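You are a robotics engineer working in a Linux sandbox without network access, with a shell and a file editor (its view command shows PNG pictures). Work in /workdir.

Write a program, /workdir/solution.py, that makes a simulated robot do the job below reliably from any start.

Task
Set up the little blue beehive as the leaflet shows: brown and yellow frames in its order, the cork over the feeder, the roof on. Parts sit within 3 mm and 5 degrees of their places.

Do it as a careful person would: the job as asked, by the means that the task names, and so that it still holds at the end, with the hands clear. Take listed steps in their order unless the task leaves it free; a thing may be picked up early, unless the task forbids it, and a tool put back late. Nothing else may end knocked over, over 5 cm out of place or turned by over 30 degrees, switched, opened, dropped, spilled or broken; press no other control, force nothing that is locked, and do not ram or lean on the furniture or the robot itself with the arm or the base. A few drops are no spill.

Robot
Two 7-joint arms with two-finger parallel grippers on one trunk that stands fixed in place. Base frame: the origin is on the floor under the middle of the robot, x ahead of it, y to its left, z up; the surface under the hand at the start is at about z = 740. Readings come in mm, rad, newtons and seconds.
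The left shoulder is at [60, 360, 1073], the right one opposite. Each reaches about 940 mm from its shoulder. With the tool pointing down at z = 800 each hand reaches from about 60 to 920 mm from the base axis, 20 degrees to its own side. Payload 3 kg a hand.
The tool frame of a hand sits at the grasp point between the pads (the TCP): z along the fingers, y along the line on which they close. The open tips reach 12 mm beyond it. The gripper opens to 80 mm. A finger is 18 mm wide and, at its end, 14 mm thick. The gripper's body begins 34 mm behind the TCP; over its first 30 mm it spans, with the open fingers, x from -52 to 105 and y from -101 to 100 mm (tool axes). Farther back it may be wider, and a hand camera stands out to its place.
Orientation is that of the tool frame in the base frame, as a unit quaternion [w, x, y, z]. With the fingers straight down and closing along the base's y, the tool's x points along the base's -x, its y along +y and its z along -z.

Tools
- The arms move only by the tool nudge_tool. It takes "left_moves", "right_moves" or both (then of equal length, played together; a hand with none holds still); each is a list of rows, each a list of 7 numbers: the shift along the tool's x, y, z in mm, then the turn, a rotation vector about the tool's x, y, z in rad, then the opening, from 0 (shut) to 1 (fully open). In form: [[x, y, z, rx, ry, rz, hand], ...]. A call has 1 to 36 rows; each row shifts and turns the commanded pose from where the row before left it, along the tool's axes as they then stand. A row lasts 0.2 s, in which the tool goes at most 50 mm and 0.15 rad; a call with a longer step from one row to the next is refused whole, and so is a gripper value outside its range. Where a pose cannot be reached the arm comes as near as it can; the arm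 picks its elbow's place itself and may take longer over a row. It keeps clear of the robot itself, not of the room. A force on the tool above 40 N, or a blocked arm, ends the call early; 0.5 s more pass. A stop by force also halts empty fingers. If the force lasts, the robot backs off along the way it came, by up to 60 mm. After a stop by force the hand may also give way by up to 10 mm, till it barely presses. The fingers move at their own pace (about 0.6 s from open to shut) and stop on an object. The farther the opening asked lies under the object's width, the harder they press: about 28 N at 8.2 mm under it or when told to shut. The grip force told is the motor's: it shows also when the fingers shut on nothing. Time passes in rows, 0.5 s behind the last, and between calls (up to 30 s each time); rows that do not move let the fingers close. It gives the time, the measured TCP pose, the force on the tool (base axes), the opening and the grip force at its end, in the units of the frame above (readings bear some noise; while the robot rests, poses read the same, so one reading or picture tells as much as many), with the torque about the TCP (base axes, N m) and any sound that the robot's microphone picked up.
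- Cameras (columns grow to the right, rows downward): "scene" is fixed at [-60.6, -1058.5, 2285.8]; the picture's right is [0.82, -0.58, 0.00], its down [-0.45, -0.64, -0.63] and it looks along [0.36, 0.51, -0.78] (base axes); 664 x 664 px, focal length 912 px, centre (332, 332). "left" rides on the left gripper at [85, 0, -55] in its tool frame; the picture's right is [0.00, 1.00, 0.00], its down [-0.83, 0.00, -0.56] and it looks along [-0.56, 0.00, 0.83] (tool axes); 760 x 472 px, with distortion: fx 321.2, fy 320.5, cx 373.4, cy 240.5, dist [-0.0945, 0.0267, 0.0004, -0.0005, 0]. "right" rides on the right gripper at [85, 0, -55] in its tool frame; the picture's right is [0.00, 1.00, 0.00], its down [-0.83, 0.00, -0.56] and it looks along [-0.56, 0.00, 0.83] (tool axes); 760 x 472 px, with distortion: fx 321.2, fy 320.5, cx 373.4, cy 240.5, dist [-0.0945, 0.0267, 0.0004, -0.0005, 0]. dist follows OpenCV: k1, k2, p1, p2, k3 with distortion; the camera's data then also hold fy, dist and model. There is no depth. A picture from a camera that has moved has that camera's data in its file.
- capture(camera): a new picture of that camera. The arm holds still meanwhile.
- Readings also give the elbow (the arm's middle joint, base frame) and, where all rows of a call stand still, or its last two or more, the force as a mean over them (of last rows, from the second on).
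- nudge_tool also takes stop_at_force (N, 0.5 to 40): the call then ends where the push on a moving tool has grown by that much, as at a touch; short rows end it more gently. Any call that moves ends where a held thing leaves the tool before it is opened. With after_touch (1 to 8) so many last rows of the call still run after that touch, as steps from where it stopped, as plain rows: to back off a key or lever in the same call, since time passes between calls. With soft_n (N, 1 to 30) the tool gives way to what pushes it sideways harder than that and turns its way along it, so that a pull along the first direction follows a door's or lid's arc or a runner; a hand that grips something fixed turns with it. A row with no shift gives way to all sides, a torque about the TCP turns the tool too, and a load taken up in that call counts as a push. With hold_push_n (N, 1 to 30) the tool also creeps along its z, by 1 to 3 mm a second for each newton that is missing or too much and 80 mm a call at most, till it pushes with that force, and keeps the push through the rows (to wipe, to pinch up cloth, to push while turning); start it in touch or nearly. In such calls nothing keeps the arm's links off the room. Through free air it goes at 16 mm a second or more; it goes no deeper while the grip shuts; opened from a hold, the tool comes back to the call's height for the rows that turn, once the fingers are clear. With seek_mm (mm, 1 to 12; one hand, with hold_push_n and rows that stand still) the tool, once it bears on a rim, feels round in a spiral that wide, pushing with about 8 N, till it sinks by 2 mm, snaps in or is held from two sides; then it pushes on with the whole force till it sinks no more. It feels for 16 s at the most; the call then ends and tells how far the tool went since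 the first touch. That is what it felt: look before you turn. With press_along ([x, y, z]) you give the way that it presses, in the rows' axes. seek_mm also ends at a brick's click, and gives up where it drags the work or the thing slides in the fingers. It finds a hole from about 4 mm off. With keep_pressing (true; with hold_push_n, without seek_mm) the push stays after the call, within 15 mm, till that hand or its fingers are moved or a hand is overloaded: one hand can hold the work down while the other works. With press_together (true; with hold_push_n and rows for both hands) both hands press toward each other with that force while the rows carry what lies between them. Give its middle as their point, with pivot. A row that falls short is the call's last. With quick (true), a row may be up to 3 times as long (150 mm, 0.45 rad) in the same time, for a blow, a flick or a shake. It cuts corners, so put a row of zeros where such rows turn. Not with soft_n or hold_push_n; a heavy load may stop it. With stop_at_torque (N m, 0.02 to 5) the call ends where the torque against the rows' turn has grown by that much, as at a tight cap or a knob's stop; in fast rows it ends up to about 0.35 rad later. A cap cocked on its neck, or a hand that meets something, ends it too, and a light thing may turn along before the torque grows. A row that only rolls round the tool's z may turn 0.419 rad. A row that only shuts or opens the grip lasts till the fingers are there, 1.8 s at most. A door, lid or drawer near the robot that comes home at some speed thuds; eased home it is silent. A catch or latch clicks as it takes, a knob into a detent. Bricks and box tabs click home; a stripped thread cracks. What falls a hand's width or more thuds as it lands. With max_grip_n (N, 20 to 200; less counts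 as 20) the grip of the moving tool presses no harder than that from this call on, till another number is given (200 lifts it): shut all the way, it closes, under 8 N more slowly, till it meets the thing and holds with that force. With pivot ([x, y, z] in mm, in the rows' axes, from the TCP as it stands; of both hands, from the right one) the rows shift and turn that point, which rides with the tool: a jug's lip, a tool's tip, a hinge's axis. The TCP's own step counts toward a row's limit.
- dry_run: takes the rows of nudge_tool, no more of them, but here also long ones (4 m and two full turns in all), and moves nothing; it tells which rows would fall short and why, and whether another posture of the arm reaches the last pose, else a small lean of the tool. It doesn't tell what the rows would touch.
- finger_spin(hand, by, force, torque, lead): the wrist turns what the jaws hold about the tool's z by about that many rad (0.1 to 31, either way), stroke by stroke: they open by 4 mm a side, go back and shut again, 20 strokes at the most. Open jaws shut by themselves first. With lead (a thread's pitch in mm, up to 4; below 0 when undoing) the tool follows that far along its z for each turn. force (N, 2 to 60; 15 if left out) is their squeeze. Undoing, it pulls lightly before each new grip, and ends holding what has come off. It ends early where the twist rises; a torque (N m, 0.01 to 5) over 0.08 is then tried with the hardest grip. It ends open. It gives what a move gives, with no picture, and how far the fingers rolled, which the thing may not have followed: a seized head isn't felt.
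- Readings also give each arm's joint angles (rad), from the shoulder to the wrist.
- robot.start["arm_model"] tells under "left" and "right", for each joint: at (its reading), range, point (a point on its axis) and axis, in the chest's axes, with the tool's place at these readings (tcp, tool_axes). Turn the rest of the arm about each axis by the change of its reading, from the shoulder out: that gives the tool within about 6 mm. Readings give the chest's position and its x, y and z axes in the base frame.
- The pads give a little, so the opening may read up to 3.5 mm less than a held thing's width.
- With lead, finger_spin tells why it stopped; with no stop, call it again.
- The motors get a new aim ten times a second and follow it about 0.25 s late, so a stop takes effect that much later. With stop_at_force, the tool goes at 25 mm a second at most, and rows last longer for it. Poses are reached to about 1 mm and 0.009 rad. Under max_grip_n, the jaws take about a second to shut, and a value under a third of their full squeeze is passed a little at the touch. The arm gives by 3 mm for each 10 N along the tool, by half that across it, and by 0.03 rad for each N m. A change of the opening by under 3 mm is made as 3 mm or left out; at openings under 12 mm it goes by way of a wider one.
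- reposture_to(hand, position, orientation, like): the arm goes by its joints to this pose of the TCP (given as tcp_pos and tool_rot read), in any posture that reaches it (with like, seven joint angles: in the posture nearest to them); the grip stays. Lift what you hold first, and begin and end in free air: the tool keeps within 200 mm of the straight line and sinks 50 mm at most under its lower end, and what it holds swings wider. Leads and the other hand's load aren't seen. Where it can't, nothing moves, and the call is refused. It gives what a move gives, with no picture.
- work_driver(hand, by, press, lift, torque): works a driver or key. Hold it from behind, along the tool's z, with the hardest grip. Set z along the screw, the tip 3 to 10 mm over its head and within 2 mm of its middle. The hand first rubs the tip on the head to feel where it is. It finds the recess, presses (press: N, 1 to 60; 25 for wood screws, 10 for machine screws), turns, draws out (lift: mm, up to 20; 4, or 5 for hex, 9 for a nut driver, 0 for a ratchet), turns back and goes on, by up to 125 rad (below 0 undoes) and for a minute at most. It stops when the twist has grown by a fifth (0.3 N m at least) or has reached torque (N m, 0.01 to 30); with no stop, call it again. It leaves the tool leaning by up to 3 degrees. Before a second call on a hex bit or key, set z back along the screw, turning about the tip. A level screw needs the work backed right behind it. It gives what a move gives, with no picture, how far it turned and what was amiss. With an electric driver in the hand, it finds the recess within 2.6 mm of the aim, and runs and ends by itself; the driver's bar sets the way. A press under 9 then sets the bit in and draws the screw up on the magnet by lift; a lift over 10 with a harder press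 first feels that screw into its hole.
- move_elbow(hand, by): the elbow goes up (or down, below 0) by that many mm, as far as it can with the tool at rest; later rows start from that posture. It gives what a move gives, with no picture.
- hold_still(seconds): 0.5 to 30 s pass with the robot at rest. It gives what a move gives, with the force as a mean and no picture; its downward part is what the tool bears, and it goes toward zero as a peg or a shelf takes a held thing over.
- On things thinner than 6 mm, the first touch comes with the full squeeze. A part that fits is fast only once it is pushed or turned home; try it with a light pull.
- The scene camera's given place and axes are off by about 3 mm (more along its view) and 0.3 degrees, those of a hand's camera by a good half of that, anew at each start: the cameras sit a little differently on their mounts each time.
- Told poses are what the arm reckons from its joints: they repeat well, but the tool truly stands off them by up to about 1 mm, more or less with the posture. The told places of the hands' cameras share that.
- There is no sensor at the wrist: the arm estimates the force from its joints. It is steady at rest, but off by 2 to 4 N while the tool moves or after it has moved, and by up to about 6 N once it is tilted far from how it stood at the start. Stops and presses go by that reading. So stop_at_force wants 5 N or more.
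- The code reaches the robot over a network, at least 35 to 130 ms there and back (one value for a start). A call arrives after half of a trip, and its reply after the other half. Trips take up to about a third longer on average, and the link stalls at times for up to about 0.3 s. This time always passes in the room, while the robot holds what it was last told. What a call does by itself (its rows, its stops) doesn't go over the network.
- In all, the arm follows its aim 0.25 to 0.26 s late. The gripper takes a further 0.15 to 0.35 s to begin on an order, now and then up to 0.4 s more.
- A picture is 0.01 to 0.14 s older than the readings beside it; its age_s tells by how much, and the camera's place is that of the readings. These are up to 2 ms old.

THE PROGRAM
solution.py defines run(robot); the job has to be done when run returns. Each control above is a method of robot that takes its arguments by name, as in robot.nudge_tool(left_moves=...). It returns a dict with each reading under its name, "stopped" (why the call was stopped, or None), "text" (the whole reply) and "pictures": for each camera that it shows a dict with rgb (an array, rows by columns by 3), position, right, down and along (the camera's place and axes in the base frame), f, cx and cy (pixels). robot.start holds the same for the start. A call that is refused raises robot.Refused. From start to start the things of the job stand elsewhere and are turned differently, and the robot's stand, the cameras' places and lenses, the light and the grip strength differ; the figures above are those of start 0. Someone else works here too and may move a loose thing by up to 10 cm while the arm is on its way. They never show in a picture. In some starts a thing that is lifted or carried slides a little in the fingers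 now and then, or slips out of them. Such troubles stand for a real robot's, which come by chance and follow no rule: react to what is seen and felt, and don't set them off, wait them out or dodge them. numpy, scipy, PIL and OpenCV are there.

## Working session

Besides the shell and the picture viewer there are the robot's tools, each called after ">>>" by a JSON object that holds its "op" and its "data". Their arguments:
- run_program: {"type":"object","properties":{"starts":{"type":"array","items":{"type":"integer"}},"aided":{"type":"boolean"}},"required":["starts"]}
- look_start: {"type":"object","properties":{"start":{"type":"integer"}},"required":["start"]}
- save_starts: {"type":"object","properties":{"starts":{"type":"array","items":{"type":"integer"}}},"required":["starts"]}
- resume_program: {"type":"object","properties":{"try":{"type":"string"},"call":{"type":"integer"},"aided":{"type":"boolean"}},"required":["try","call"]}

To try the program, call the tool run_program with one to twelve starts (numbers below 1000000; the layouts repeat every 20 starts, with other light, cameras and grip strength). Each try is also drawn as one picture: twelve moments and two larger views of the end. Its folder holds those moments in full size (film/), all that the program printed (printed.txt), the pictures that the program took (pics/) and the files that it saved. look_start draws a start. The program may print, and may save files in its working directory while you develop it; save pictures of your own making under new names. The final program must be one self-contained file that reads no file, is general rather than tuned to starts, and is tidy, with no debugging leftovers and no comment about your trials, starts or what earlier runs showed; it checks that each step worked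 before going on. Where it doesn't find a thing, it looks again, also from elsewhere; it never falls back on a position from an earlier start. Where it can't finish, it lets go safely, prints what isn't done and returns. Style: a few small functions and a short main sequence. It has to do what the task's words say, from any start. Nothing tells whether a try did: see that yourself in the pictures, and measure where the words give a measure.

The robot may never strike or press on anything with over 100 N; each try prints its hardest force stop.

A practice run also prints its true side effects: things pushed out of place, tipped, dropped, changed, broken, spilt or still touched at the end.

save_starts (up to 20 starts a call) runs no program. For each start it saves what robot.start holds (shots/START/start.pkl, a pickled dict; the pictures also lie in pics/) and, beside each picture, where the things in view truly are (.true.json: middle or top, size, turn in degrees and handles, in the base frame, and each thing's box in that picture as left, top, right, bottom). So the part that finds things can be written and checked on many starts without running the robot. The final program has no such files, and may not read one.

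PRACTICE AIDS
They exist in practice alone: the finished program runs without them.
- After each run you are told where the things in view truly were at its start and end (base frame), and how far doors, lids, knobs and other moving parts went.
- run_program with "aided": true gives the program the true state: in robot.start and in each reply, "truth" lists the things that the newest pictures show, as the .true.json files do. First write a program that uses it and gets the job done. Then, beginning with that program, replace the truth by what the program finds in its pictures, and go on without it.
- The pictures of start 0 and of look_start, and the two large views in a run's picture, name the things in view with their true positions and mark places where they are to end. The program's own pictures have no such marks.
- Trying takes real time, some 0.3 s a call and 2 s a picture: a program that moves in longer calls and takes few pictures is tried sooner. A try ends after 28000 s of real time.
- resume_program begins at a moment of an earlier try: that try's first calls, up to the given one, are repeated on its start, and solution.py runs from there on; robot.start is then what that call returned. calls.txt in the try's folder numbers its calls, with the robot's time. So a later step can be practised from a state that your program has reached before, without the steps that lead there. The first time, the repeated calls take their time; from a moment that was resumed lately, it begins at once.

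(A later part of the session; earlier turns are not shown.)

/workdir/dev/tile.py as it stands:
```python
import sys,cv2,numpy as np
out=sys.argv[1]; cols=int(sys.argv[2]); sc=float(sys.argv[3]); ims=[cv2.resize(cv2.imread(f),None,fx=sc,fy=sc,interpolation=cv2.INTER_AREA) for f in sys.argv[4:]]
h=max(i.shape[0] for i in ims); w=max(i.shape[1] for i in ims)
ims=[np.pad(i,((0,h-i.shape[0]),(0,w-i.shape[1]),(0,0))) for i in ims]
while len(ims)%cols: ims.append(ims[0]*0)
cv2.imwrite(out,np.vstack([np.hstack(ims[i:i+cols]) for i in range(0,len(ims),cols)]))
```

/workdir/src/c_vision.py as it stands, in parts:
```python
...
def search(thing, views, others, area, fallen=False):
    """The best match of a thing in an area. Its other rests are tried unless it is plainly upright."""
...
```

>>> {"op": "run_program", "data": {"starts": [0,1,2,3,4,5,6,13,14,15], "aided": true}}

```text
start 0: the program ran to its end; ended at 1333 s after 362 calls; force stops 0; side effects: none; picture: runs/012_start0/film.png
truly, at the start (base frame, mm): yellow foundation frame middle [795.0, -425.0, 803.0], turned -90.0 degrees; brown comb frame middle [795.0, -305.0, 803.0], turned -90.0 degrees; yellow foundation frame middle [795.0, -465.0, 803.0], turned -90.0 degrees; brown comb frame middle [795.0, -345.0, 803.0], turned -90.0 degrees; brown comb frame middle [795.0, -385.0, 803.0], turned -90.0 degrees; yellow foundation frame middle [795.0, -505.0, 803.0], turned -90.0 degrees; hive feeder middle [526.0, -324.0, 783.0], turned -101.0 degrees; feeder lid middle [551.0, -568.0, 760.0], turned 162.0 degrees; entrance gate middle [683.0, -442.0, 773.0], turned 15.0 degrees; crown board middle [594.0, 313.0, 767.0], turned 127.0 degrees; queen cell plug middle [550.0, -490.0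, 763.0], turned 83.0 degrees; cork bung middle [532.0, -420.0, 752.0], turned 65.0 degrees; hive roof middle [832.0, 230.0, 784.0], turned -90.0 degrees; hive body middle [687.0, -90.0, 818.0], turned -90.0 degrees
truly, at the end (base frame, mm): yellow foundation frame middle [807.0, -228.0, 820.0], turned 7.0 degrees; brown comb frame middle [705.0, -19.0, 823.0], turned -90.0 degrees; yellow foundation frame middle [795.0, -465.0, 803.0], turned -90.0 degrees; brown comb frame middle [705.0, -81.0, 823.0], turned -90.0 degrees; brown comb frame middle [705.0, -113.0, 823.0], turned -90.0 degrees; yellow foundation frame middle [795.0, -505.0, 803.0], turned -90.0 degrees; hive feeder middle [706.0, -184.0, 805.0], turned -90.0 degrees; feeder lid middle [705.0, -184.0, 849.0], turned -90.0 degrees; entrance gate middle [683.0, -442.0, 773.0], turned 15.0 degrees; crown board middle [594.0, 313.0, 767.0], turned 127.0 degrees; queen cell plug middle [550.0, -490.0, 763.0], turned 83.0 degrees; cork bung middle [532.0, -420.0, 752.0], turned 65.0 degrees; hive roof middle [832.0, 230.0, 784.0], turned -90.0 degrees
Setback: the right arm stopped short (stopped in row 6 (right hand): the held thing left the tool; the commanded pose is now the measured one).
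Setback: no hand can get at the yellow frame.
Stopped: the yellow frame could not be put in its place. Not done: yellow frame, yellow frame, yellow frame, entrance gate, crown board, cork, queen cell plug, roof.

start 1: the program ran to its end; ended at 946 s after 397 calls; force stops 0; side effects: none; picture: runs/012_start1/film.png
truly, at the start (base frame, mm): yellow foundation frame middle [745.0, -325.0, 803.0], turned -90.0 degrees; brown comb frame middle [745.0, -205.0, 803.0], turned -90.0 degrees; yellow foundation frame middle [745.0, -365.0, 803.0], turned -90.0 degrees; brown comb frame middle [745.0, -245.0, 803.0], turned -90.0 degrees; brown comb frame middle [745.0, -285.0, 803.0], turned -90.0 degrees; yellow foundation frame middle [745.0, -405.0, 803.0], turned -90.0 degrees; hive feeder middle [541.0, -234.0, 789.0], turned -177.0 degrees; feeder lid middle [491.0, -6.0, 753.0], turned -178.0 degrees; entrance gate middle [614.0, -195.0, 757.0], turned 13.0 degrees; crown board middle [517.0, 352.0, 767.0], turned 57.0 degrees; queen cell plug middle [513.0, -355.0, 763.0], turned -175.0 degrees; cork bung middle [565.0, -415.0, 764.0], turned -90.0 degrees; hive roof middle [764.0, 390.0, 784.0], turned -90.0 degrees; hive body middle [637.0, 10.0, 818.0], turned -90.0 degrees; hive parts board middle [695.0, 10.0, 793.0], turned -90.0 degrees
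truly, at the end (base frame, mm): entrance gate middle [573.0, 11.0, 810.0], turned -90.0 degrees; hive roof middle [653.0, 11.0, 898.0], turned -90.0 degrees
The hive is set up.

start 2: the program ran to its end; ended at 1221 s after 539 calls; force stops 0; side effects: none; picture: runs/012_start2/film.png
truly, at the start (base frame, mm): yellow foundation frame middle [845.0, -325.0, 803.0], turned -90.0 degrees; brown comb frame middle [845.0, -205.0, 803.0], turned -90.0 degrees; yellow foundation frame middle [845.0, -365.0, 803.0], turned -90.0 degrees; brown comb frame middle [845.0, -245.0, 803.0], turned -90.0 degrees; brown comb frame middle [845.0, -285.0, 803.0], turned -90.0 degrees; yellow foundation frame middle [845.0, -405.0, 803.0], turned -90.0 degrees; hive feeder middle [639.0, -220.0, 789.0], turned -180.0 degrees; feeder lid middle [567.0, -122.0, 753.0], turned 106.0 degrees; entrance gate middle [552.0, -227.0, 745.0], turned -133.0 degrees; crown board middle [633.0, 316.0, 767.0], turned -120.0 degrees; queen cell plug middle [583.0, -428.0, 763.0], turned -76.0 degrees; cork bung middle [680.0, -423.0, 764.0], turned -16.0 degrees; hive roof middle [882.0, 330.0, 784.0], turned -90.0 degrees; hive body middle [737.0, 10.0, 818.0], turned -90.0 degrees
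truly, at the end (base frame, mm): entrance gate middle [674.0, 10.0, 810.0], turned -90.0 degrees; crown board middle [754.0, 10.0, 887.0], turned -90.0 degrees; queen cell plug middle [754.0, 32.0, 873.0], turned -97.0 degrees; cork bung middle [754.0, -81.0, 884.0], turned 12.0 degrees; hive roof middle [889.0, 329.0, 784.0], turned -90.0 degrees
truly, parts that move: yellow gift box front wall turns from 90 (shut) to 0 (open) degrees: -0 at the start, -0 to -0 on the way, -0 at the end
Setback: the yellow frame did not come up with the fingers.
Setback: the yellow frame does not go in.
Setback: the queen cell plug did not come up with the fingers.
Setback: the fingers met something beside the roof.
Setback: the fingers met something beside the roof.
Setback: the fingers met something beside the roof.
Setback: the fingers met something beside the roof.
Setback: the fingers met something beside the roof.
Setback: the fingers met something beside the roof.
Setback: the fingers met something beside the roof.
Setback: the fingers met something beside the roof.
Setback: the fingers met something beside the roof.
Setback: the fingers met something beside the roof.
Stopped: the roof could not be put in its place. Not done: roof.

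start 3: the program ran to its end; ended at 909 s after 405 calls; force stops 0; side effects: none; picture: runs/012_start3/film.png
truly, at the start (base frame, mm): yellow foundation frame middle [745.0, -325.0, 803.0], turned -90.0 degrees; brown comb frame middle [745.0, -205.0, 803.0], turned -90.0 degrees; yellow foundation frame middle [745.0, -365.0, 803.0], turned -90.0 degrees; brown comb frame middle [745.0, -245.0, 803.0], turned -90.0 degrees; brown comb frame middle [745.0, -285.0, 803.0], turned -90.0 degrees; yellow foundation frame middle [745.0, -405.0, 803.0], turned -90.0 degrees; hive feeder middle [595.0, -190.0, 789.0], turned -90.0 degrees; feeder lid middle [479.0, -165.0, 756.0], turned 145.0 degrees; entrance gate middle [470.0, -306.0, 745.0], turned -34.0 degrees; crown board middle [551.0, 331.0, 767.0], turned -61.0 degrees; queen cell plug middle [527.0, -387.0, 765.0], turned -89.0 degrees; cork bung middle [570.0, -417.0, 764.0], turned -84.0 degrees; hive roof middle [782.0, 330.0, 784.0], turned -90.0 degrees; hive body middle [637.0, 10.0, 818.0], turned -90.0 degrees; hive leaflet middle [990.0, 245.0, 873.0], turned -92.0 degrees
truly, at the end (base frame, mm): entrance gate middle [573.0, 12.0, 810.0], turned -90.0 degrees; hive roof middle [655.0, 10.0, 898.0], turned -90.0 degrees
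The hive is set up.

start 4: the program ran to its end; ended at 1038 s after 453 calls; force stops 0; side effects: none; picture: runs/012_start4/film.png
truly, at the start (base frame, mm): yellow foundation frame middle [795.0, -275.0, 803.0], turned -90.0 degrees; brown comb frame middle [795.0, -155.0, 803.0], turned -90.0 degrees; yellow foundation frame middle [795.0, -315.0, 803.0], turned -90.0 degrees; brown comb frame middle [795.0, -195.0, 803.0], turned -90.0 degrees; brown comb frame middle [795.0, -235.0, 803.0], turned -90.0 degrees; yellow foundation frame middle [795.0, -355.0, 803.0], turned -90.0 degrees; hive feeder middle [642.0, -114.0, 789.0], turned 88.0 degrees; feeder lid middle [578.0, -200.0, 765.0], turned 112.0 degrees; entrance gate middle [585.0, -461.0, 745.0], turned 13.0 degrees; crown board middle [556.0, 377.0, 765.0], turned -96.0 degrees; queen cell plug middle [586.0, -328.0, 775.0], turned -113.0 degrees; cork bung middle [523.0, -341.0, 752.0], turned -160.0 degrees; hive roof middle [832.0, 380.0, 784.0], turned -90.0 degrees; hive body middle [687.0, 60.0, 818.0], turned -90.0 degrees; hive parts board middle [745.0, 60.0, 793.0], turned -90.0 degrees; yellow gift box left front ear middle [493.0, 168.0, 631.0], turned to -0.0 degrees (shut 90.0, open 0.0)
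truly, at the end (base frame, mm): entrance gate middle [623.0, 60.0, 810.0], turned -90.0 degrees; hive roof middle [706.0, 59.0, 898.0], turned -90.0 degrees
truly, parts that move: yellow gift box left front ear turns from 90 (shut) to 0 (open) degrees: -0 at the start, -0 to -0 on the way, -0 at the end
Setback: the feeder lid did not come up with the fingers.
Setback: the yellow frame did not come up with the fingers.
Setback: the crown board is not where it was.
The hive is set up.

start 5: the program ran to its end; ended at 1492 s after 573 calls; force stops 0; side effects: none; picture: runs/012_start5/film.png
truly, at the start (base frame, mm): yellow foundation frame middle [745.0, -325.0, 803.0], turned -90.0 degrees; brown comb frame middle [745.0, -205.0, 803.0], turned -90.0 degrees; yellow foundation frame middle [745.0, -365.0, 803.0], turned -90.0 degrees; brown comb frame middle [745.0, -245.0, 803.0], turned -90.0 degrees; brown comb frame middle [745.0, -285.0, 803.0], turned -90.0 degrees; yellow foundation frame middle [745.0, -405.0, 803.0], turned -90.0 degrees; hive feeder middle [480.0, -48.0, 784.0], turned 122.0 degrees; feeder lid middle [580.0, -175.0, 765.0], turned -100.0 degrees; entrance gate middle [592.0, -453.0, 753.0], turned -174.0 degrees; crown board middle [512.0, 330.0, 766.0], turned -161.0 degrees; queen cell plug middle [531.0, -388.0, 775.0], turned 32.0 degrees; cork bung middle [474.0, -438.0, 752.0], turned -91.0 degrees; hive roof middle [782.0, 330.0, 784.0], turned -90.0 degrees; hive body middle [637.0, 10.0, 818.0], turned -90.0 degrees; hive parts board middle [695.0, 10.0, 793.0], turned -90.0 degrees
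truly, at the end (base frame, mm): entrance gate middle [574.0, 10.0, 810.0], turned -89.0 degrees; hive roof middle [657.0, 8.0, 898.0], turned -90.0 degrees
Setback: the queen cell plug does not go in.
Stopped: the roof could not be put in its place. Not done: roof.

start 6: the program ran to its end; ended at 939 s after 398 calls; force stops 0; side effects: none; picture: runs/012_start6/film.png
truly, at the start (base frame, mm): yellow foundation frame middle [795.0, -375.0, 803.0], turned -90.0 degrees; brown comb frame middle [795.0, -255.0, 803.0], turned -90.0 degrees; yellow foundation frame middle [795.0, -415.0, 803.0], turned -90.0 degrees; brown comb frame middle [795.0, -295.0, 803.0], turned -90.0 degrees; brown comb frame middle [795.0, -335.0, 803.0], turned -90.0 degrees; yellow foundation frame middle [795.0, -455.0, 803.0], turned -90.0 degrees; hive feeder middle [683.0, -236.0, 789.0], turned 4.0 degrees; feeder lid middle [549.0, -320.0, 761.0], turned 110.0 degrees; entrance gate middle [695.0, -343.0, 763.0], turned -63.0 degrees; crown board middle [589.0, 219.0, 767.0], turned -14.0 degrees; queen cell plug middle [526.0, -388.0, 763.0], turned 138.0 degrees; cork bung middle [599.0, -441.0, 764.0], turned 167.0 degrees; hive roof middle [832.0, 280.0, 784.0], turned -90.0 degrees; hive body middle [687.0, -40.0, 818.0], turned -90.0 degrees
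truly, at the end (base frame, mm): entrance gate middle [624.0, -38.0, 810.0], turned -90.0 degrees; hive roof middle [707.0, -39.0, 898.0], turned -90.0 degrees
The hive is set up.

start 13: the program ran to its end; ended at 1285 s after 490 calls; force stops 0; side effects: none; picture: runs/012_start13/film.png
truly, at the start (base frame, mm): yellow foundation frame middle [795.0, -225.0, 803.0], turned -90.0 degrees; brown comb frame middle [795.0, -105.0, 803.0], turned -90.0 degrees; yellow foundation frame middle [795.0, -265.0, 803.0], turned -90.0 degrees; brown comb frame middle [795.0, -145.0, 803.0], turned -90.0 degrees; brown comb frame middle [795.0, -185.0, 803.0], turned -90.0 degrees; yellow foundation frame middle [795.0, -305.0, 803.0], turned -90.0 degrees; hive feeder middle [525.0, -50.0, 783.0], turned -99.0 degrees; feeder lid middle [645.0, -170.0, 765.0], turned -90.0 degrees; entrance gate middle [629.0, -348.0, 757.0], turned -71.0 degrees; crown board middle [578.0, 426.0, 767.0], turned -115.0 degrees; queen cell plug middle [554.0, -322.0, 763.0], turned -6.0 degrees; cork bung middle [540.0, -249.0, 752.0], turned 161.0 degrees; hive roof middle [832.0, 430.0, 784.0], turned -90.0 degrees; hive body middle [687.0, 110.0, 818.0], turned -90.0 degrees; hive parts board middle [745.0, 110.0, 793.0], turned -90.0 degrees
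truly, at the end (base frame, mm): entrance gate middle [623.0, 109.0, 810.0], turned -90.0 degrees; hive roof middle [703.0, 110.0, 898.0], turned -90.0 degrees
Setback: the yellow frame is not where it was.
Setback: no hand can get at the yellow frame.
Setback: no hand can get at the yellow frame.
Setback: no hand can get at the yellow frame.
Setback: no hand can get at the yellow frame.
Setback: no hand can get at the yellow frame.
The hive is set up.

start 14: the program ran to its end; ended at 1028 s after 310 calls; force stops 0; side effects: none; picture: runs/012_start14/film.png
truly, at the start (base frame, mm): yellow foundation frame middle [795.0, -275.0, 803.0], turned -90.0 degrees; brown comb frame middle [795.0, -155.0, 803.0], turned -90.0 degrees; yellow foundation frame middle [795.0, -315.0, 803.0], turned -90.0 degrees; brown comb frame middle [795.0, -195.0, 803.0], turned -90.0 degrees; brown comb frame middle [795.0, -235.0, 803.0], turned -90.0 degrees; yellow foundation frame middle [795.0, -355.0, 803.0], turned -90.0 degrees; hive feeder middle [534.0, -34.0, 784.0], turned -50.0 degrees; feeder lid middle [539.0, -184.0, 755.0], turned -12.0 degrees; entrance gate middle [630.0, -427.0, 757.0], turned 67.0 degrees; crown board middle [575.0, 322.0, 767.0], turned -173.0 degrees; queen cell plug middle [645.0, -251.0, 775.0], turned 44.0 degrees; cork bung middle [573.0, -300.0, 764.0], turned 7.0 degrees; hive roof middle [832.0, 380.0, 784.0], turned -90.0 degrees; hive body middle [687.0, 60.0, 818.0], turned -90.0 degrees; hive parts board middle [745.0, 60.0, 793.0], turned -90.0 degrees
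truly, at the end (base frame, mm): yellow foundation frame middle [795.0, -275.0, 803.0], turned -90.0 degrees; brown comb frame middle [705.0, 129.0, 823.0], turned -90.0 degrees; yellow foundation frame middle [795.0, -315.0, 803.0], turned -90.0 degrees; brown comb frame middle [704.0, 66.0, 823.0], turned -90.0 degrees; brown comb frame middle [795.0, -234.0, 853.0], turned -89.0 degrees; yellow foundation frame middle [795.0, -355.0, 803.0], turned -90.0 degrees; hive feeder middle [705.0, -34.0, 805.0], turned -90.0 degrees; feeder lid middle [705.0, -33.0, 849.0], turned 90.0 degrees; entrance gate middle [630.0, -427.0, 757.0], turned 67.0 degrees; crown board middle [575.0, 322.0, 767.0], turned -173.0 degrees; queen cell plug middle [645.0, -251.0, 775.0], turned 44.0 degrees; cork bung middle [573.0, -300.0, 764.0], turned 7.0 degrees; hive roof middle [832.0, 380.0, 784.0], turned -90.0 degrees
Setback: the brown frame does not go in.
Stopped: the brown frame could not be put in its place. Not done: brown frame, yellow frame, yellow frame, yellow frame, entrance gate, crown board, cork, queen cell plug, roof.

start 15: the program ran to its end; ended at 1243 s after 544 calls; force stops 0; side effects: none; picture: runs/012_start15/film.png
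truly, at the start (base frame, mm): yellow foundation frame middle [795.0, -225.0, 803.0], turned -90.0 degrees; brown comb frame middle [795.0, -105.0, 803.0], turned -90.0 degrees; yellow foundation frame middle [795.0, -265.0, 803.0], turned -90.0 degrees; brown comb frame middle [795.0, -145.0, 803.0], turned -90.0 degrees; brown comb frame middle [795.0, -185.0, 803.0], turned -90.0 degrees; yellow foundation frame middle [795.0, -305.0, 803.0], turned -90.0 degrees; hive feeder middle [596.0, -59.0, 789.0], turned -90.0 degrees; feeder lid middle [537.0, -170.0, 759.0], turned -144.0 degrees; entrance gate middle [681.0, -137.0, 757.0], turned -158.0 degrees; crown board middle [581.0, 483.0, 767.0], turned -138.0 degrees; queen cell plug middle [621.0, -313.0, 775.0], turned -148.0 degrees; cork bung middle [537.0, -280.0, 752.0], turned -170.0 degrees; hive roof middle [832.0, 430.0, 784.0], turned -90.0 degrees; hive body middle [687.0, 110.0, 818.0], turned -90.0 degrees; hive parts board middle [745.0, 110.0, 793.0], turned -90.0 degrees
truly, at the end (base frame, mm): entrance gate middle [623.0, 113.0, 810.0], turned -90.0 degrees; hive roof middle [704.0, 110.0, 898.0], turned -90.0 degrees
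Setback: the brown frame does not go in.
Setback: the brown frame does not go in.
Setback: the queen cell plug is not where it was.
Setback: the queen cell plug is not where it was.
The hive is set up.
```

```bash
cd /workdir
for s in 1 3 13 15; do dev/lg 012_start$s "LOCATE roof" 14 "dry|PLAN|SEIZED|follow crown"; done; echo; dev/lg 012_start5 "LOCATE roof" 22 "dry|SEIZED"
```

```text
#374 v113 LOCATE roof q0.64/1936 [764.1 389.7 781.7] tilt 0 err [0.1 -0.3 -2.3] 
#379 v114 follow roof q0.56/568 moved [-0.7 -0.4 1.] err [-0.6 -0.7 -1.3]
#384 v115 follow roof q0.44/409 moved [-0.6 -0.8 -0.] err [-0.8 -1.4 -1.4]
#384 v115 follow hive q0.00/0 moved [0. 0. 0.] err [-0.8 -0. 0.7]
#387 v116 follow roof q0.41/411 moved [0.1 -0.2 0.3] err [-0.3 -1.4 -0.9]
#387 v116 follow hive q0.00/0 moved [0. 0. 0.] err [-0.8 -0. 0.7]
#387 at42 [0.7 0.6 0.2 0.1 -0.2 0.] top [0.5 0.5] high 0.8 F [0.4, 2.8, -4.7]
#390 v117 follow roof q0.48/411 moved [0. -0.2 -0.2] err [-0.2 -2.4 -0.9]
#390 v117 follow hive q0.00/0 moved [0. 0. 0.] err [-0.8 -0. 0.7]
#390 at0 [-0.2 -0.8 -0.9 -0.4 0. -0.] top [-0.2 -0.4] high 0.3 F [-0.1, 1.9, -3.5]
#396 v119 SITS roof q0.49/1755 [652.6 9.6 897.1] tilt 0 err [-0.4 -1.4 -0.9] [-0.2 1.1 -0.8 0. 0. -0.1]
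#397 END 13
#382 v114 LOCATE roof q0.55/1961 [782.7 330.1 782.1] tilt 0 err [0.7 0.1 -1.9] 
#387 v115 follow roof q0.43/573 moved [-0.4 -0.1 0.5] err [0.3 0. -1.4]
#392 v116 follow roof q0.27/415 moved [0.2 -0.1 0.2] err [-0.3 -0.1 -1.]
#392 v116 follow hive q0.00/0 moved [0. 0. 0.] err [0.7 0.3 0.1]
#395 v117 follow roof q0.32/415 moved [0.1 -0.1 0.4] err [0.3 -0.1 -1.]
#395 v117 follow hive q0.00/0 moved [0. 0. 0.] err [0.7 0.3 0.1]
#395 at42 [0.1 -0.2 -0.1 0. 0.2 0.2] top [0.4 -0.2] high 0.2 F [0.0, 1.0, -4.3]
#398 v118 follow roof q0.32/413 moved [0.1 -0.1 -0.] err [0. -0.6 -0.7]
#398 v118 follow hive q0.00/0 moved [0. 0. 0.] err [0.7 0.3 0.1]
#398 at0 [0.1 0.3 -0.9 0.1 -0.2 0.3] top [-0.1 0.3] high -0.5 F [-0.5, 1.1, -5.0]
#404 v120 SITS roof q0.41/1757 [654.9 9.2 897.6] tilt 0 err [-0.1 -0.8 -0.4] [0.3 0.2 -0.6 -0. -0. 0.]
#405 END 13
#467 v143 LOCATE roof q0.53/1941 [832.7 431.1 782.4] tilt 0 err [0.7 1.1 -1.6] 
#472 v144 follow roof q0.47/571 moved [-0.2 -0.1 0.4] err [0.4 1. -1.2]
#477 v145 follow roof q0.44/413 moved [0.6 -1.4 0.] err [0.1 -1.1 -0.9]
#477 v145 follow hive q0.00/0 moved [0. 0. 0.] err [0.5 1.5 0.8]
#480 v146 follow roof q0.45/412 moved [-0. -0.1 -0.1] err [0.5 -0.7 -1.6]
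#480 v146 follow hive q0.00/0 moved [0. 0. 0.] err [0.5 1.5 0.8]
#480 at42 [0.3 0.2 0.2 -0.1 0. 0.1] top [0.3 0.4] high 0.6 F [-0.6, -0.1, -2.7]
#483 v147 follow roof q0.44/412 moved [0.1 0.1 0.] err [0.8 -1.2 -0.9]
#483 v147 follow hive q0.00/0 moved [0. 0. 0.] err [0.5 1.5 0.8]
#483 at0 [-0.2 0.8 -1.1 0.2 -0.4 0.1] top [-0.6 0.5] high -0.0 F [-1.0, 0.5, -1.9]
#489 v149 SITS roof q0.51/1764 [703.8 110.8 896.6] tilt 0 err [0.8 0.8 -1.4] [-0.2 1.6 -1.5 -0.2 0.1 -0.]
#490 END 13
#521 v154 LOCATE roof q0.55/1937 [831.8 431.9 782.4] tilt 0 err [-0.2 1.9 -1.6] 
#526 v155 follow roof q0.50/566 moved [0.1 -0.5 0.5] err [-0.1 1.4 -1.1]
#531 v156 follow roof q0.43/414 moved [-0.1 -0.5 -0.1] err [0.6 0.3 -1.4]
#531 v156 follow hive q0.00/0 moved [0. 0. 0.] err [-0.1 2.2 -0.]
#534 v157 follow roof q0.41/414 moved [0.1 -0.3 -0.1] err [-0. -0.4 -0.8]
#534 v157 follow hive q0.00/0 moved [0. 0. 0.] err [-0.1 2.2 -0.]
#534 at42 [0.6 -0.9 -0.2 0.3 -0.1 -0.2] top [0.5 -1.2] high 0.8 F [0.9, 0.9, -2.6]
#537 v158 follow roof q0.41/412 moved [0.1 -0.3 0.] err [0.2 -0.3 -1.]
#537 v158 follow hive q0.00/0 moved [0. 0. 0.] err [-0.1 2.2 -0.]
#537 at0 [-0.1 -1.1 -1.4 -0.2 -0.2 0.2] top [-0.3 -0.9] high -0.6 F [2.4, 0.7, -1.6]
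#543 v160 SITS roof q0.47/1763 [704.3 110.8 896.5] tilt 0 err [0.3 0.8 -1.5] [0. 0.5 -1.9 -0.3 0.1 0.]
#544 END 13

#425 v127 LOCATE roof q0.58/1946 [781.1 330.2 780.9] tilt 0 err [-0.9 0.2 -3.1] 
#427 PLAN l c0.3 at[0. 0. 59.] w21 tilt0 wr-42 st650 rise0 > l c0.3 at[0. 0. 59.] w21 tilt0 wr-15 st620 rise0 
#430 v128 follow roof q0.52/571 moved [-0.4 -0.6 0.6] err [-1.3 -0.5 -2.5]
#435 v129 follow roof q0.42/418 moved [-0. -0.3 -0.1] err [0.1 -0.4 -2.8]
#435 v129 follow hive q0.00/0 moved [0. 0. 0.] err [1.1 -0.1 0.8]
#435 v129 follow crown board q0.00/0 moved [0. 0. 0.] err [1. -1.3 -0.5]
#438 v130 follow roof q0.45/418 moved [0.1 -0. 0.4] err [-1. -0.4 -2.3]
#438 v130 follow hive q0.00/0 moved [0. 0. 0.] err [1.1 -0.1 0.8]
#438 v130 follow crown board q0.00/0 moved [0. 0. 0.] err [1. -1.3 -0.5]
#438 at42 [0.2 0.1 -0.3 0.2 -0.3 -0.1] top [-0.1 -0.1] high 0.6 F [1.1, 1.2, -3.6]
#441 v131 follow roof q0.46/419 moved [0. -0.2 -0.1] err [-0.9 -0.9 -1.9]
#441 v131 follow hive q0.00/0 moved [0. 0. 0.] err [1.1 -0.1 0.8]
#441 v131 follow crown board q0.00/0 moved [0. 0. 0.] err [1. -1.3 -0.5]
#441 at0 [0.1 -0.6 -0.9 -0.1 0. 0.1] top [0.1 -0.5] high -0.7 F [0.2, 2.5, -2.0]
#447 v133 follow hive q0.64/248 moved [-2.5 1. -0.1] err [-1.3 0.9 0.7]
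#447 v133 follow crown board q0.00/0 moved [0. 0. 0.] err [-1.5 -0.2 -0.6]
#447 v133 SITS roof FALSE q0.50/1771 [655.8 8.2 895.8] tilt 1 err [-1.2 0.2 -2.2] [2.1 -0.4 -2.1 0.3 0.4 -0.2]
#451 v135 follow crown board q0.00/0 moved [0. 0. 0.] err [-1.3 -0.3 -0.6]
#460 FIND roof [597.2 306.5 772.2] 1
#474 FIND roof [742.6 -22.4 780.3] 21
#478 v147 follow hive q0.00/0 moved [0. 0. 0.] err [-1.1 0.9 0.7]
#478 v147 follow crown board FALSE q0.02/1872 moved [0. 0. 0.] err [-1.3 -0.3 -0.6]
```

```bash
cd /workdir && dev/lg 012_start2 "LOCATE roof" 16 ; echo; dev/lg 012_start2 "did not come up" 44 "dry|SEIZED|follow hive" | cut -c1-125
```

```text
#442 v132 LOCATE roof q0.62/1932 [881.8 330.3 782.4] tilt 0 err [-0.2 0.3 -1.6] 
#444 PLAN l c14.2 at[0. 0. 59.] w21 tilt12 wr-43 st705 rise0 > l c2.0 at[0. 0. 59.] w21 tilt0 wr-18 st704 rise0 
#447 v133 follow roof q0.51/628 moved [-0.2 -1.1 0.1] err [-0.5 -0.8 -1.6]
#448 TROUBLE in seize the fingers met something beside the roof
#452 v135 LOCATE roof q0.62/1932 [882.4 330. 782.2] tilt 0 err [-0.6 0. -1.8] 
#454 PLAN l c14.3 at[0. 0. 59.] w21 tilt12 wr-43 st705 rise0 > l c2.0 at[0. 0. 59.] w21 tilt0 wr-18 st704 rise0 
#457 v136 follow roof q0.51/623 moved [-0.4 -1.2 0.1] err [-1. -1.2 -1.7]
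#458 TROUBLE in seize the fingers met something beside the roof
#462 v138 LOCATE roof q0.61/1925 [882.6 330.1 782.4] tilt 0 err [-0.4 0.1 -1.6] 
#464 PLAN l c15.3 at[0. 1. 59.] w21 tilt15 wr-44 st705 rise0 > l c1.9 at[0. 1. 59.] w21 tilt10 wr-18 st687 rise0 
#467 v139 follow roof q0.50/608 moved [-0.6 -0.3 0.5] err [-1. -0.2 -1.1]
#468 TROUBLE in seize the fingers met something beside the roof
#472 v141 LOCATE roof q0.62/1934 [882.7 329.9 782.3] tilt 0 err [-0.3 -0.1 -1.7] 
#474 PLAN l c15.4 at[0. 1. 59.] w21 tilt15 wr-44 st705 rise0 > l c1.9 at[0. 1. 59.] w21 tilt10 wr-18 st687 rise0 
#477 v142 follow roof q0.45/607 moved [-0.2 -0.1 0.3] err [-0.5 -0.1 -1.3]
#478 TROUBLE in seize the fingers met something beside the roof

#167 TROUBLE in lift the yellowF did not come up with the fingers
#169 TROUBLE in set_down the yellowF has slipped out of the fingers
#175 v56 LOCATE yellowF q0.53/889 [842.9 -325.3 803.4] tilt 1 err [-0.1 -0.3 0.4] 
#177 PLAN r c4.2 at[19. 0. 100.] w16 tilt21 wr-48 st615 rise0 > r c6.3 at[19. 0. 100.] w16 tilt21 wr-80 st687 rise9 
#180 v57 follow yellowF q0.42/211 moved [-0. 0.1 0.] err [-0.1 -0.2 0.4]
#185 v58 follow yellowF q0.34/181 moved [-11.4 0. -4.8] err [-10.2 0.6 -3.4]
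#187 STOP row 2 (right): touch 8
#188 v59 follow yellowF q0.37/182 moved [1.2 -1.1 -1.4] err [-9.3 0.3 -6.9]
#188 at18 [0.7 -0.9 62.4 -1. 0.3 0.1] top [1.1 0.7] high 62.8 F [-4.6, 2.5, 0.6]
#191 STOP row 2 (right): touch 8
#192 v60 follow yellowF q0.47/161 moved [-0.6 -0. -1.2] err [-9.8 -0. -9.]
#192 at18 [-1.5 0.9 60.2 -0.4 1.1 0.1] top [0.2 1.5] high 61.4 F [-1.3, 1.6, -1.6]
#195 STOP row 2 (right): touch 8
#196 v61 follow yellowF q0.39/163 moved [0.4 -0. -0.] err [-11.1 0.4 -10.6]
#196 at18 [1.2 1. 58.6 0.4 -0.5 -0.3] top [0.4 0.4] high 59.1 F [-1.4, 1.2, -0.8]
#199 STOP row 2 (right): touch 8
#200 v62 follow yellowF q0.35/161 moved [0.4 -0.7 -0.4] err [-12.6 -0.3 -11.5]
#200 at18 [1.6 -1.7 54.7 -0.6 -1.4 0.1] top [-0.7 -0.8] high 56.3 F [0.1, 1.4, 0.6]
#203 STOP row 2 (right): touch 8
#204 v63 follow yellowF q0.37/165 moved [1.7 0.2 0.8] err [-11.5 0.2 -11.6]
#204 at18 [1.4 0.6 55.6 0.1 -1.1 0.1] top [-0.4 0.3] high 56.8 F [-1.0, 1.4, 0.0]
#207 STOP row 2 (right): touch 8
#208 v64 follow yellowF q0.39/163 moved [-0.3 -0.4 -0.] err [-12.2 0.3 -11.6]
#208 at18 [-0.6 0.4 55.7 -0.2 -0.6 0.3] top [-1.5 0.8] high 56.3 F [-1.9, -0.1, -0.7]
#211 STOP row 2 (right): touch 8
#212 v65 follow yellowF q0.34/168 moved [0.9 -0.3 0.3] err [-11.9 0.7 -11.5]
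#212 at18 [2.5 0.8 55.7 -0.5 -0.9 -0.2] top [1.1 1.6] high 56.7 F [-2.3, -0.3, 0.7]
#215 STOP row 2 (right): touch 8
#216 v66 follow yellowF q0.34/173 moved [3.6 0. -0.3] err [-10.9 0.2 -13.5]
#216 at18 [5.5 -1.6 53.7 0.1 -3.3 0.1] top [0.3 -1.8] high 57.1 F [-1.0, 1.5, 0.6]
#217 TROUBLE in put the yellowF does not go in
#219 v67 follow yellowF FALSE q0.19/194 moved [0. 0. 0.] err [-11.3 0.4 -14.1]
#221 v68 follow yellowF q0.35/196 moved [2.4 -0.5 10.6] err [-10. 0. -2.7]
#222 STOP row 5 (right): touch 8
#222 SET DOWN [844. -327. 924.3]
#228 v70 LOCATE yellowF q0.50/844 [846.6 -325.9 802.6] tilt 0 err [0.6 -0.9 -0.4] 
#230 PLAN r c4.3 at[19. 0. 100.] w16 tilt21 wr-48 st618 rise0 > r c6.3 at[19. 0. 100.] w16 tilt21 wr-80 st688 rise9 
#233 v71 follow yellowF q0.49/179 moved [0.6 0.6 1.2] err [1.2 -0.3 0.7]
#238 v72 follow yellowF q0.33/187 moved [-2.7 0.5 0.9] err [-0.2 0.4 2.5]
#241 v73 follow yellowF q0.46/105 moved [-0.5 -0.5 -2.5] err [-1.7 0.2 0.5]
#241 at18 [-2. -0.2 -2.3 -0.2 1.6 0.1] top [0.5 0.] high -0.7 F [-1.1, 2.0, 0.0]
#244 v74 follow yellowF q0.59/69 moved [-0. 0.1 0.1] err [-2. -0. 0.3]
#244 at9 [-0.4 0.7 -0.5 0.2 -0.1 0.1] top [-0.6 0.4] high -0.3 F [-2.4, 0.3, 1.1]
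#250 v76 SITS yellowF q0.52/424 [755.5 110.4 822.9] tilt 0 err [-0.5 -0.6 -0.1] [0.5 0. 0.1 0. -0. -0.]
```

```bash
cd /workdir && for s in 0 1 2 3 4 5 6 13 14 15; do awk -v s=$s '/PLAN/{p=$0} /SEIZED/{f=1;next} f&&/follow (brown|yellow)/{print s, $0, "|", p; f=0} /LOCATE/{f=0}' runs/012_start$s/log.txt; done | sed -E 's/ +/ /g; s/\[ /[/g; s/ [0-9]+s #[0-9]+//g; s/follow (brown|yellow) frame//; s/ w16//; s/wr-?[0-9]+ st[0-9]+ rise0 >.*//; s/PLAN r c[0-9.]+//' > /tmp/inhand.txt; wc -l /tmp/inhand.txt; python3 - <<'EOF'
import re
for l in open('/tmp/inhand.txt'):
    m=re.search(r'moved \[(.*?)\] err \[(.*?)\]',l)
    mv=[float(x) for x in m[1].split()]; e=[float(x) for x in m[2].split()]
    if max(map(abs,mv))>2.2 or max(map(abs,e))>2.6 or 'FALSE' in l: print(l.strip())
EOF
grep -c . runs/012_start2/calls.txt; sed -n 447,449p runs/012_start2/calls.txt | cut -c1-300
```

```text
57 /tmp/inhand.txt
2 v58  q0.34/181 moved [-11.4 0. -4.8] err [-10.2 0.6 -3.4] |  at[19. 0. 100.] tilt21
2 v72  q0.33/187 moved [-2.7 0.5 0.9] err [-0.2 0.4 2.5] |  at[19. 0. 100.] tilt21
2 v80  FALSE q0.11/195 moved [0. 0. 0.] err [0.8 0.5 -0.1] |  at[2. 0. 98.] tilt14
13 v43  q0.31/194 moved [-1.1 0. -0.1] err [0. 1. 3.4] |  at[-2. 0. 98.] tilt14
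14 v46  FALSE q0.10/194 moved [0. 0. 0.] err [0.5 0. 4.9] |  at[-1. 0. 97.] tilt7
15 v44  q0.32/147 moved [-14.6 -0. 24.1] err [-14.6 0.4 23.9] |  at[4. 0. 99.] tilt28
539
447 986.4 s capture
448 989.1 s nudge_tool
449 992.7 s nudge_tool
```

```bash
cd /workdir/dev && cat vpng.py | head -12; python3 vpng.py 012_start2 2 0.8 58 72
```

```text
"vpng.py RUN cols scale n n n... -> /tmp/t.jpg (overlay if there is one, raw with suffix r)"
import sys,pickle,cv2,os
fs=[]
for n in sys.argv[4:]:
    raw=n.endswith('r'); n=int(n.rstrip('r')); f=f'/workdir/runs/{sys.argv[1]}/v{n:03d}'
    if raw or not os.path.exists(f+'.jpg'):
        im=pickle.load(open(f+'.pkl','rb'))['pic']['rgb']; im=cv2.imdecode(im,1) if im.ndim<3 else im
        im=im[:,:,::-1].copy(); cv2.putText(im,str(n),(5,22),0,.7,(0,255,255),2); cv2.imwrite(f'/tmp/r{n}.png',im); fs.append(f'/tmp/r{n}.png')
    else: fs.append(f+'.jpg')
os.system(f'python3 /workdir/dev/tile.py /tmp/t.jpg {sys.argv[2]} {sys.argv[3]} '+' '.join(fs))
```

View /tmp/t.jpg

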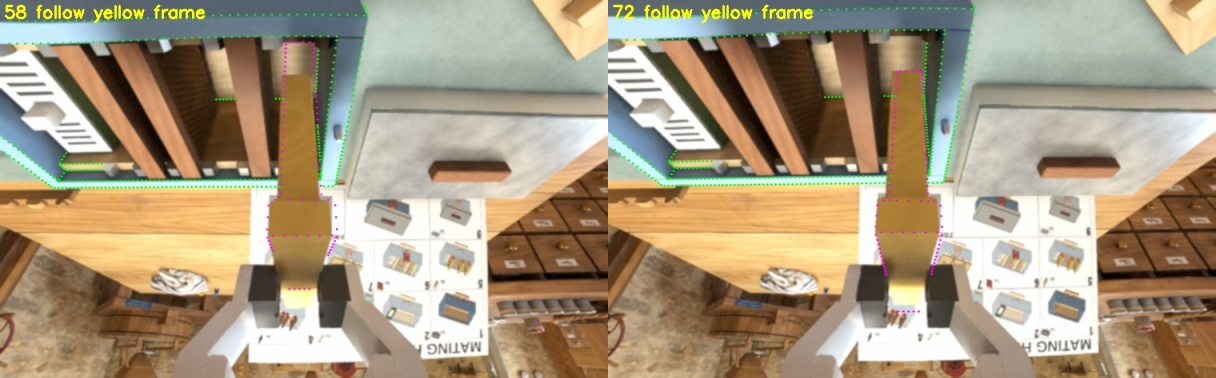

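```bash
cd /workdir && dev/lg 012_start14 "v45 " 36 "dry|SEIZED|follow hive" | cut -c1-115; python3 dev/vpng.py 012_start14 3 0.55 46 47 49 54 56 58
```

```text
#140 v45 follow brownF q0.57/182 moved [0.6 0.6 0.2] err [0.6 1.7 -0.1]
#145 v46 follow brownF FALSE q0.10/194 moved [0. 0. 0.] err [0.5 0. 4.9]
#148 v47 follow brownF q0.33/136 moved [13.2 -0.1 -3.4] err [14.5 0.1 1.2]
#148 at18 [26.1 -0.8 -1.3 0. -15.9 0.1] top [1.1 -0.9] high 14.6 F [0.5, 0.1, -2.4]
#151 STOP row 2 (right): touch 8
#152 v48 follow brownF q0.38/176 moved [-22.7 0.2 12.8] err [-15.1 -0.1 12.7]
#152 at18 [-32.2 -0.5 70.5 -0.1 11.6 0.] top [-13.9 -0.3] high 82.2 F [-0.7, 0.8, 0.7]
#155 STOP row 1 (right): touch 8
#156 v49 follow brownF q0.31/182 moved [-0.5 -0.3 1.1] err [-18.6 0.5 10.5]
#156 at18 [0.6 -0.9 83.3 -0. -0.2 -0.3] top [0.3 -0.9] high 83.5 F [0.0, -0.4, 1.0]
#159 STOP row 1 (right): touch 8
#160 v50 follow brownF q0.34/181 moved [0.7 -0.2 -0.3] err [-18. -0.4 10.]
#160 at18 [0.5 0.2 82.9 -0. -0.5 0.5] top [-0.3 0.2] high 83.3 F [1.5, 0.2, 2.2]
#163 STOP row 1 (right): touch 8
#164 v51 follow brownF q0.43/169 moved [-13.1 0.1 -0.9] err [-31.3 0.2 8.9]
#164 at18 [-14.2 -0.3 81.7 -0. -0.1 -0.] top [-14.4 -0.3] high 81.9 F [0.4, 2.5, 1.4]
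#167 STOP row 1 (right): touch 8
#168 v52 follow brownF q0.32/169 moved [0.6 -0.3 0.4] err [-31.3 0.5 9.6]
#168 at18 [1.2 1.2 83.5 0.1 -0.7 0.1] top [0. 1.1] high 84.3 F [1.1, 0.6, 4.0]
#171 STOP row 1 (right): touch 8
#172 v53 follow brownF q0.42/168 moved [-1.4 0.1 1.7] err [-32.1 0.3 11.1]
#172 at18 [-2. -1.1 86. 0.1 1.2 0.2] top [-0. -1.2] high 87.3 F [0.8, 0.7, 2.2]
#175 STOP row 1 (right): touch 8
#176 v54 follow brownF q0.33/168 moved [3.5 -0.1 2.2] err [-29.2 1. 13.]
#176 at18 [7. -0.4 86.9 -0. -2.7 -0.3] top [2.7 -0.3] high 89.6 F [0.4, 2.5, -0.3]
#177 TROUBLE in put the brownF does not go in
#179 v55 follow brownF q0.33/140 moved [-0.1 -0. -0.2] err [-29.6 0.7 12.8]
#181 v56 follow brownF q0.44/140 moved [-1.1 -0.2 0.6] err [-29.8 0.2 14.4]
#182 STOP row 2 (right): touch 8
#182 SET DOWN [795.2 -233.8 913.4]
#197 FIND brownF [825.5 -495. 754.] 83
#211 FIND brownF [513.9 427.2 769.1] 79
#225 FIND brownF [772.8 -468.2 789.7] 29
#239 FIND brownF [520.5 430.4 771.9] 80
#253 FIND brownF [873.4 -204.2 759.] 91
#267 FIND brownF [727.5 -331.2 879.] 25
```

View /tmp/t.jpg

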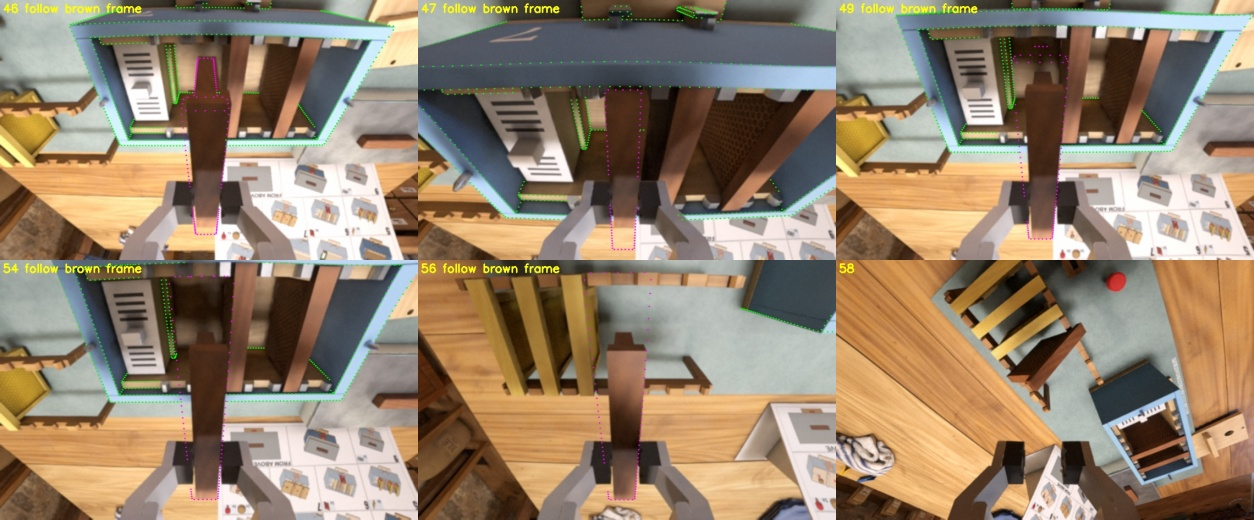

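```bash
cd /workdir && for r in runs/011* runs/012*; do awk -v s=${r#runs/} '/PLAN/{p=$0} /left the tool/&&/STOP/{print s, $0, "|", p}' $r/log.txt; done | sed -E 's/ +/ /g; s/\[ /[/g; s/ [0-9]+s #/ #/g; s/stopped in //; s/: the held.*None//; s/wr-?[0-9]+ st[0-9]+ rise0 >.*//' | cut -c1-130
python3 - <<'EOF'
import re,glob
for f in sorted(glob.glob('/workdir/runs/01[12]*/log.txt')):
    s=0
    for l in open(f):
        if 'SEIZED' in l: s=1
        elif 'LOCATE' in l or 'SITS' in l or 'STOP' in l: s=0
        elif s and 'follow' in l and 'hive' not in l and 'q0.00' not in l and 'frame' not in l:
            m=re.search(r'moved \[(.*?)\] err \[(.*?)\]',l)
            if not m: continue
            mv=[float(x) for x in m[1].split()]; e=[float(x) for x in m[2].split()]
            if max(map(abs,mv))>2.5 or max(map(abs,e))>3: print(f[14:-8],re.sub(' +',' ',l.strip())[5:110])
EOF
dev/lg 012_start13 "not where it was" 16 "dry|follow hive" | cut -c1-125; dev/lg 012_start0 "left the tool" 14 "dry|follow hive" | cut -c1-125
```

```text
011_start14 #144 STOP row 6 (right hand) | #138 PLAN r c0.1 at[0. 0. 96.] w16 tilt1 
011_start3 #614 STOP row 4 (left hand) | #608 PLAN l c1.3 at[8. 0. 57.] w50 tilt1 
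012_start0 #168 STOP row 6 (right hand) | #161 PLAN r c3.1 at[15. 0. 98.] w16 tilt0 
012_start2 #167 STOP row 6 (right hand) | #161 PLAN r c3.6 at[19. 0. 100.] w16 tilt21 
012_start2 #407 STOP row 8 (right hand) | #401 PLAN r c0.4 at[1. 0. 45.] w26 tilt11 
012_start4 #62 STOP row 11 (right hand) | #56 PLAN r c0.1 at[0. 0. 24.] w12 tilt1 
012_start4 #213 STOP row 4 (right hand) | #207 PLAN r c2.5 at[-2. 0. 98.] w16 tilt14 
011_start6  #430 v127 follow queen cell plug q0.31/143 moved [ 1.4 2.9 -0.8] err [ 1.9 2.2 -2.1]
011_start6  #433 v128 follow queen cell plug q0.32/118 moved [0. 0.1 0.1] err [ 1.9 2.5 -3.3]
012_start1  #360 v108 follow queen cell plug q0.28/87 moved [-0. -0. -0.1] err [-0.6 3.1 -1.7]
012_start1  #363 v109 follow queen cell plug q0.29/63 moved [-0.2 0.3 0.4] err [-1.3 3.1 -1. ]
012_start5  #354 v107 follow queen cell plug q0.35/127 moved [ 0. 3.4 -1.3] err [ 1.3 3.7 -2.9]
#201 TROUBLE in seize the yellowF is not where it was
#205 v63 LOCATE yellowF q0.53/823 [796.4 -222.9 802.6] tilt 1 err [1.4 2.1 -0.4] 
#207 PLAN r c6.2 at[20. 0. 101.] w16 tilt29 wr-56 st558 rise0 > r c8.0 at[20. 0. 101.] w16 tilt28 wr-88 st701 rise9 
#210 v64 follow yellowF q0.42/209 moved [-0. -0.3 0.1] err [1.3 1.8 -0.3]
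#212 SEIZED width 15.2 q3 [0.192, 0.689, -0.031]
#215 v65 follow yellowF q0.37/184 moved [1.4 -0.4 -0.3] err [2.1 0.4 -1.4]
#218 v66 follow yellowF FALSE q0.20/93 moved [0. 0. 0.] err [2.4 0.3 -2.2]
#218 at18 [0.1 0.9 -0.1 -0.1 -0. -0.] top [0.1 1.1] high -0.1 F [1.7, -1.4, -0.2]
#221 v67 follow yellowF FALSE q0.15/73 moved [0. 0. 0.] err [1.9 0.5 -1.2]
#221 at9 [0.3 0.2 2. -0.1 0.1 -0.1] top [0.5 0.4] high 2.1 F [3.7, -1.6, 2.6]
#228 v69 SITS yellowF q0.46/524 [704.6 211.2 823.] tilt 0 err [0.6 0.2 -0.] [-1. 0.5 0. -0. 0.1 -0.1]
#233 v71 LOCATE yellowF q0.58/787 [796.4 -263.1 802.9] tilt 1 err [1.4 1.9 -0.1] 
#235 PLAN r c4.2 at[-3. 0. 98.] w16 tilt21 wr-53 st589 rise0 > r c4.9 at[-3. 0. 98.] w16 tilt21 wr-84 st686 rise9 
#238 v72 follow yellowF q0.60/181 moved [-0. -0.1 0.] err [1.3 1.7 -0.]
#240 SEIZED width 15.2 q3 [0.262, 0.726, -0.136]
#243 v73 follow yellowF q0.36/184 moved [0.1 -0.1 0.4] err [0.6 0.6 -0.5]
#168 STOP row 6 (right): the held thing left the tool None
#168 TROUBLE in put the right arm stopped short (row 6 (right): the held thing left the tool; the commanded pose i
#170 TROUBLE in set_down the yellowF has slipped out of the fingers
#185 FIND yellowF [621.6 312.4 754.4] 91
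#199 FIND yellowF [622.3 312.8 749.4] 86
#213 FIND yellowF [558.9 396.7 760.2] 83
#227 FIND yellowF [464.8 58.6 789.9] 7
#241 FIND yellowF [522.9 365.5 765.8] 100
#245 v86 LOCATE yellowF q0.43/764 [525.9 364. 750.8] tilt 93 err [-281.1 592. -69.2] 
#245 NO PLAN
#245 TROUBLE in unwedge no hand can get at the yellowF
#259 FIND yellowF [623.1 313.6 749.5] 96
#273 FIND yellowF [585.7 284. 751.6] 91
#287 FIND yellowF [797.7 -475.1 798.8] 9
```

```bash
cd /workdir && cat > dev/puts.py <<'EOF'
import re,glob,sys,collections
R=collections.defaultdict(list)
for f in sorted(glob.glob(f'/workdir/runs/{sys.argv[1]}*/log.txt')):
    cur=None;seq='';stop=0
    for l in open(f):
        if 'LOCATE' in l: cur=re.search(r'LOCATE (.*?) +(FALSE)? *q',l)[1].replace('brown ','').replace('yellow ',''); seq=''; stop=0
        elif 'STOP' in l and 'touch 8' in l: stop=1
        elif m:=re.search(r' at(-?\d+) \[.*high (-?[\d.]+)',l): seq+=(f'T{float(m[2]):.0f}' if stop else ('.' if float(m[2])<2.2 else f'h{float(m[2]):.0f}')); stop=0
        elif 'SITS' in l: R[cur].append(seq+('X' if 'FALSE' in l else '')); seq=''
        elif 'not go in' in l: R[cur].append('NOGO'); seq=''
for k,v in R.items(): print(k,dict(collections.Counter(v)))
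EOF
python3 dev/puts.py 012; dev/lg 012_start13 "NO PLAN" 8 "dry|follow hive" | cut -c1-125;  grep -B3 -m1 "NO PLAN" runs/012_start13/log.txt | sed -E 's/ +/ /g' | cut -c1-250; grep -c dry runs/012_start13/log.txt; grep -B1 "not where" runs/012_start1[35]/log.txt | sed -E 's/ +/ /g' | cut -c17-130
```

```text
feeder {'..': 9, '.T1': 1}
feeder lid {'..': 9, '.T-1': 1}
frame {'..': 41, '.T0': 1, '.h3.': 1, '.T3T14T3.': 1, '..X': 1, '': 1, 'NOGO': 4, '.h4.': 1, '.T6.': 1, 'h2.h2.': 1, '.T5.': 2, '.T5T2': 1, 'h4.T6.': 1, 'h2..': 1}
entrance gate {'.T1': 2, '.T0': 3, '..': 3}
crown board {'..': 6, '.T15T14T3': 1, '.T2': 1}
cork {'..': 5, '.T-0': 1, '..X': 1, '': 1, '.T-1': 1}
queen cell plug {'..': 6, '.T5T6T7T7T6T6.': 1, '.T6T6T6T6T6.': 1, 'NOGO': 1}
roof {'..': 6, '..X': 1}
#54 NO PLAN
#58 v21 follow feeder lid q0.63/698 moved [-0.1 -0.1 -0.2] err [0.5 1.6 0.9]
#60 SEIZED width 17.1 q3 [-0.044, 0.705, 0.354]
#63 v22 follow feeder lid q0.48/423 moved [-0.5 0.5 0.5] err [0.5 1.2 1.5]
#66 v23 follow feeder lid q0.32/440 moved [0.8 0.9 -1.] err [0.2 1.3 1.1]
#67 STOP row 5 (right): touch 8
#67 SET DOWN [494.2 -135.7 862.1]
#69 UNWEDGED [494.5 -135.9 754.]
 630s #43 at0 [-0.2 -0.8 -0.3 0.1 -0.1 -0.3] top [-0.3 -0.8] high -0.2 F [-1.5, -0.1, 0.1]
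 641s #49 v18 SITS feeder q0.56/1103 [704.7 16.6 805.4] tilt 0 err [0.7 0.6 0.4] [-0.6 0.5 -0.2 0.1 -0.4 0.1]
 661s #54 v20 LOCATE feeder lid q0.72/1879 [ 645.6 -168.3 766.1] tilt 0 err [0.6 1.7 1.1] 
 688s #54 NO PLAN
0
/log.txt-1111s #201 v61 follow yellow frame q0.48/204 moved [-7.4 -1.9 3.7] err [-6.3 0.3 3.4]
/log.txt:1112s #201 TROUBLE in seize the yellow frame is not where it was

/log.txt-2110s #481 v141 follow queen cell plug q0.47/162 moved [ 1.6 3.3 -2.4] err [ 0.9 4.2 -3. ]
/log.txt:2110s #481 TROUBLE in seize the queen cell plug is not where it was

/log.txt-2138s #490 v144 follow queen cell plug q0.53/156 moved [-0.3 6.8 -2.2] err [-0.1 5.7 -2.7]
/log.txt:2138s #490 TROUBLE in seize the queen cell plug is not where it was
```

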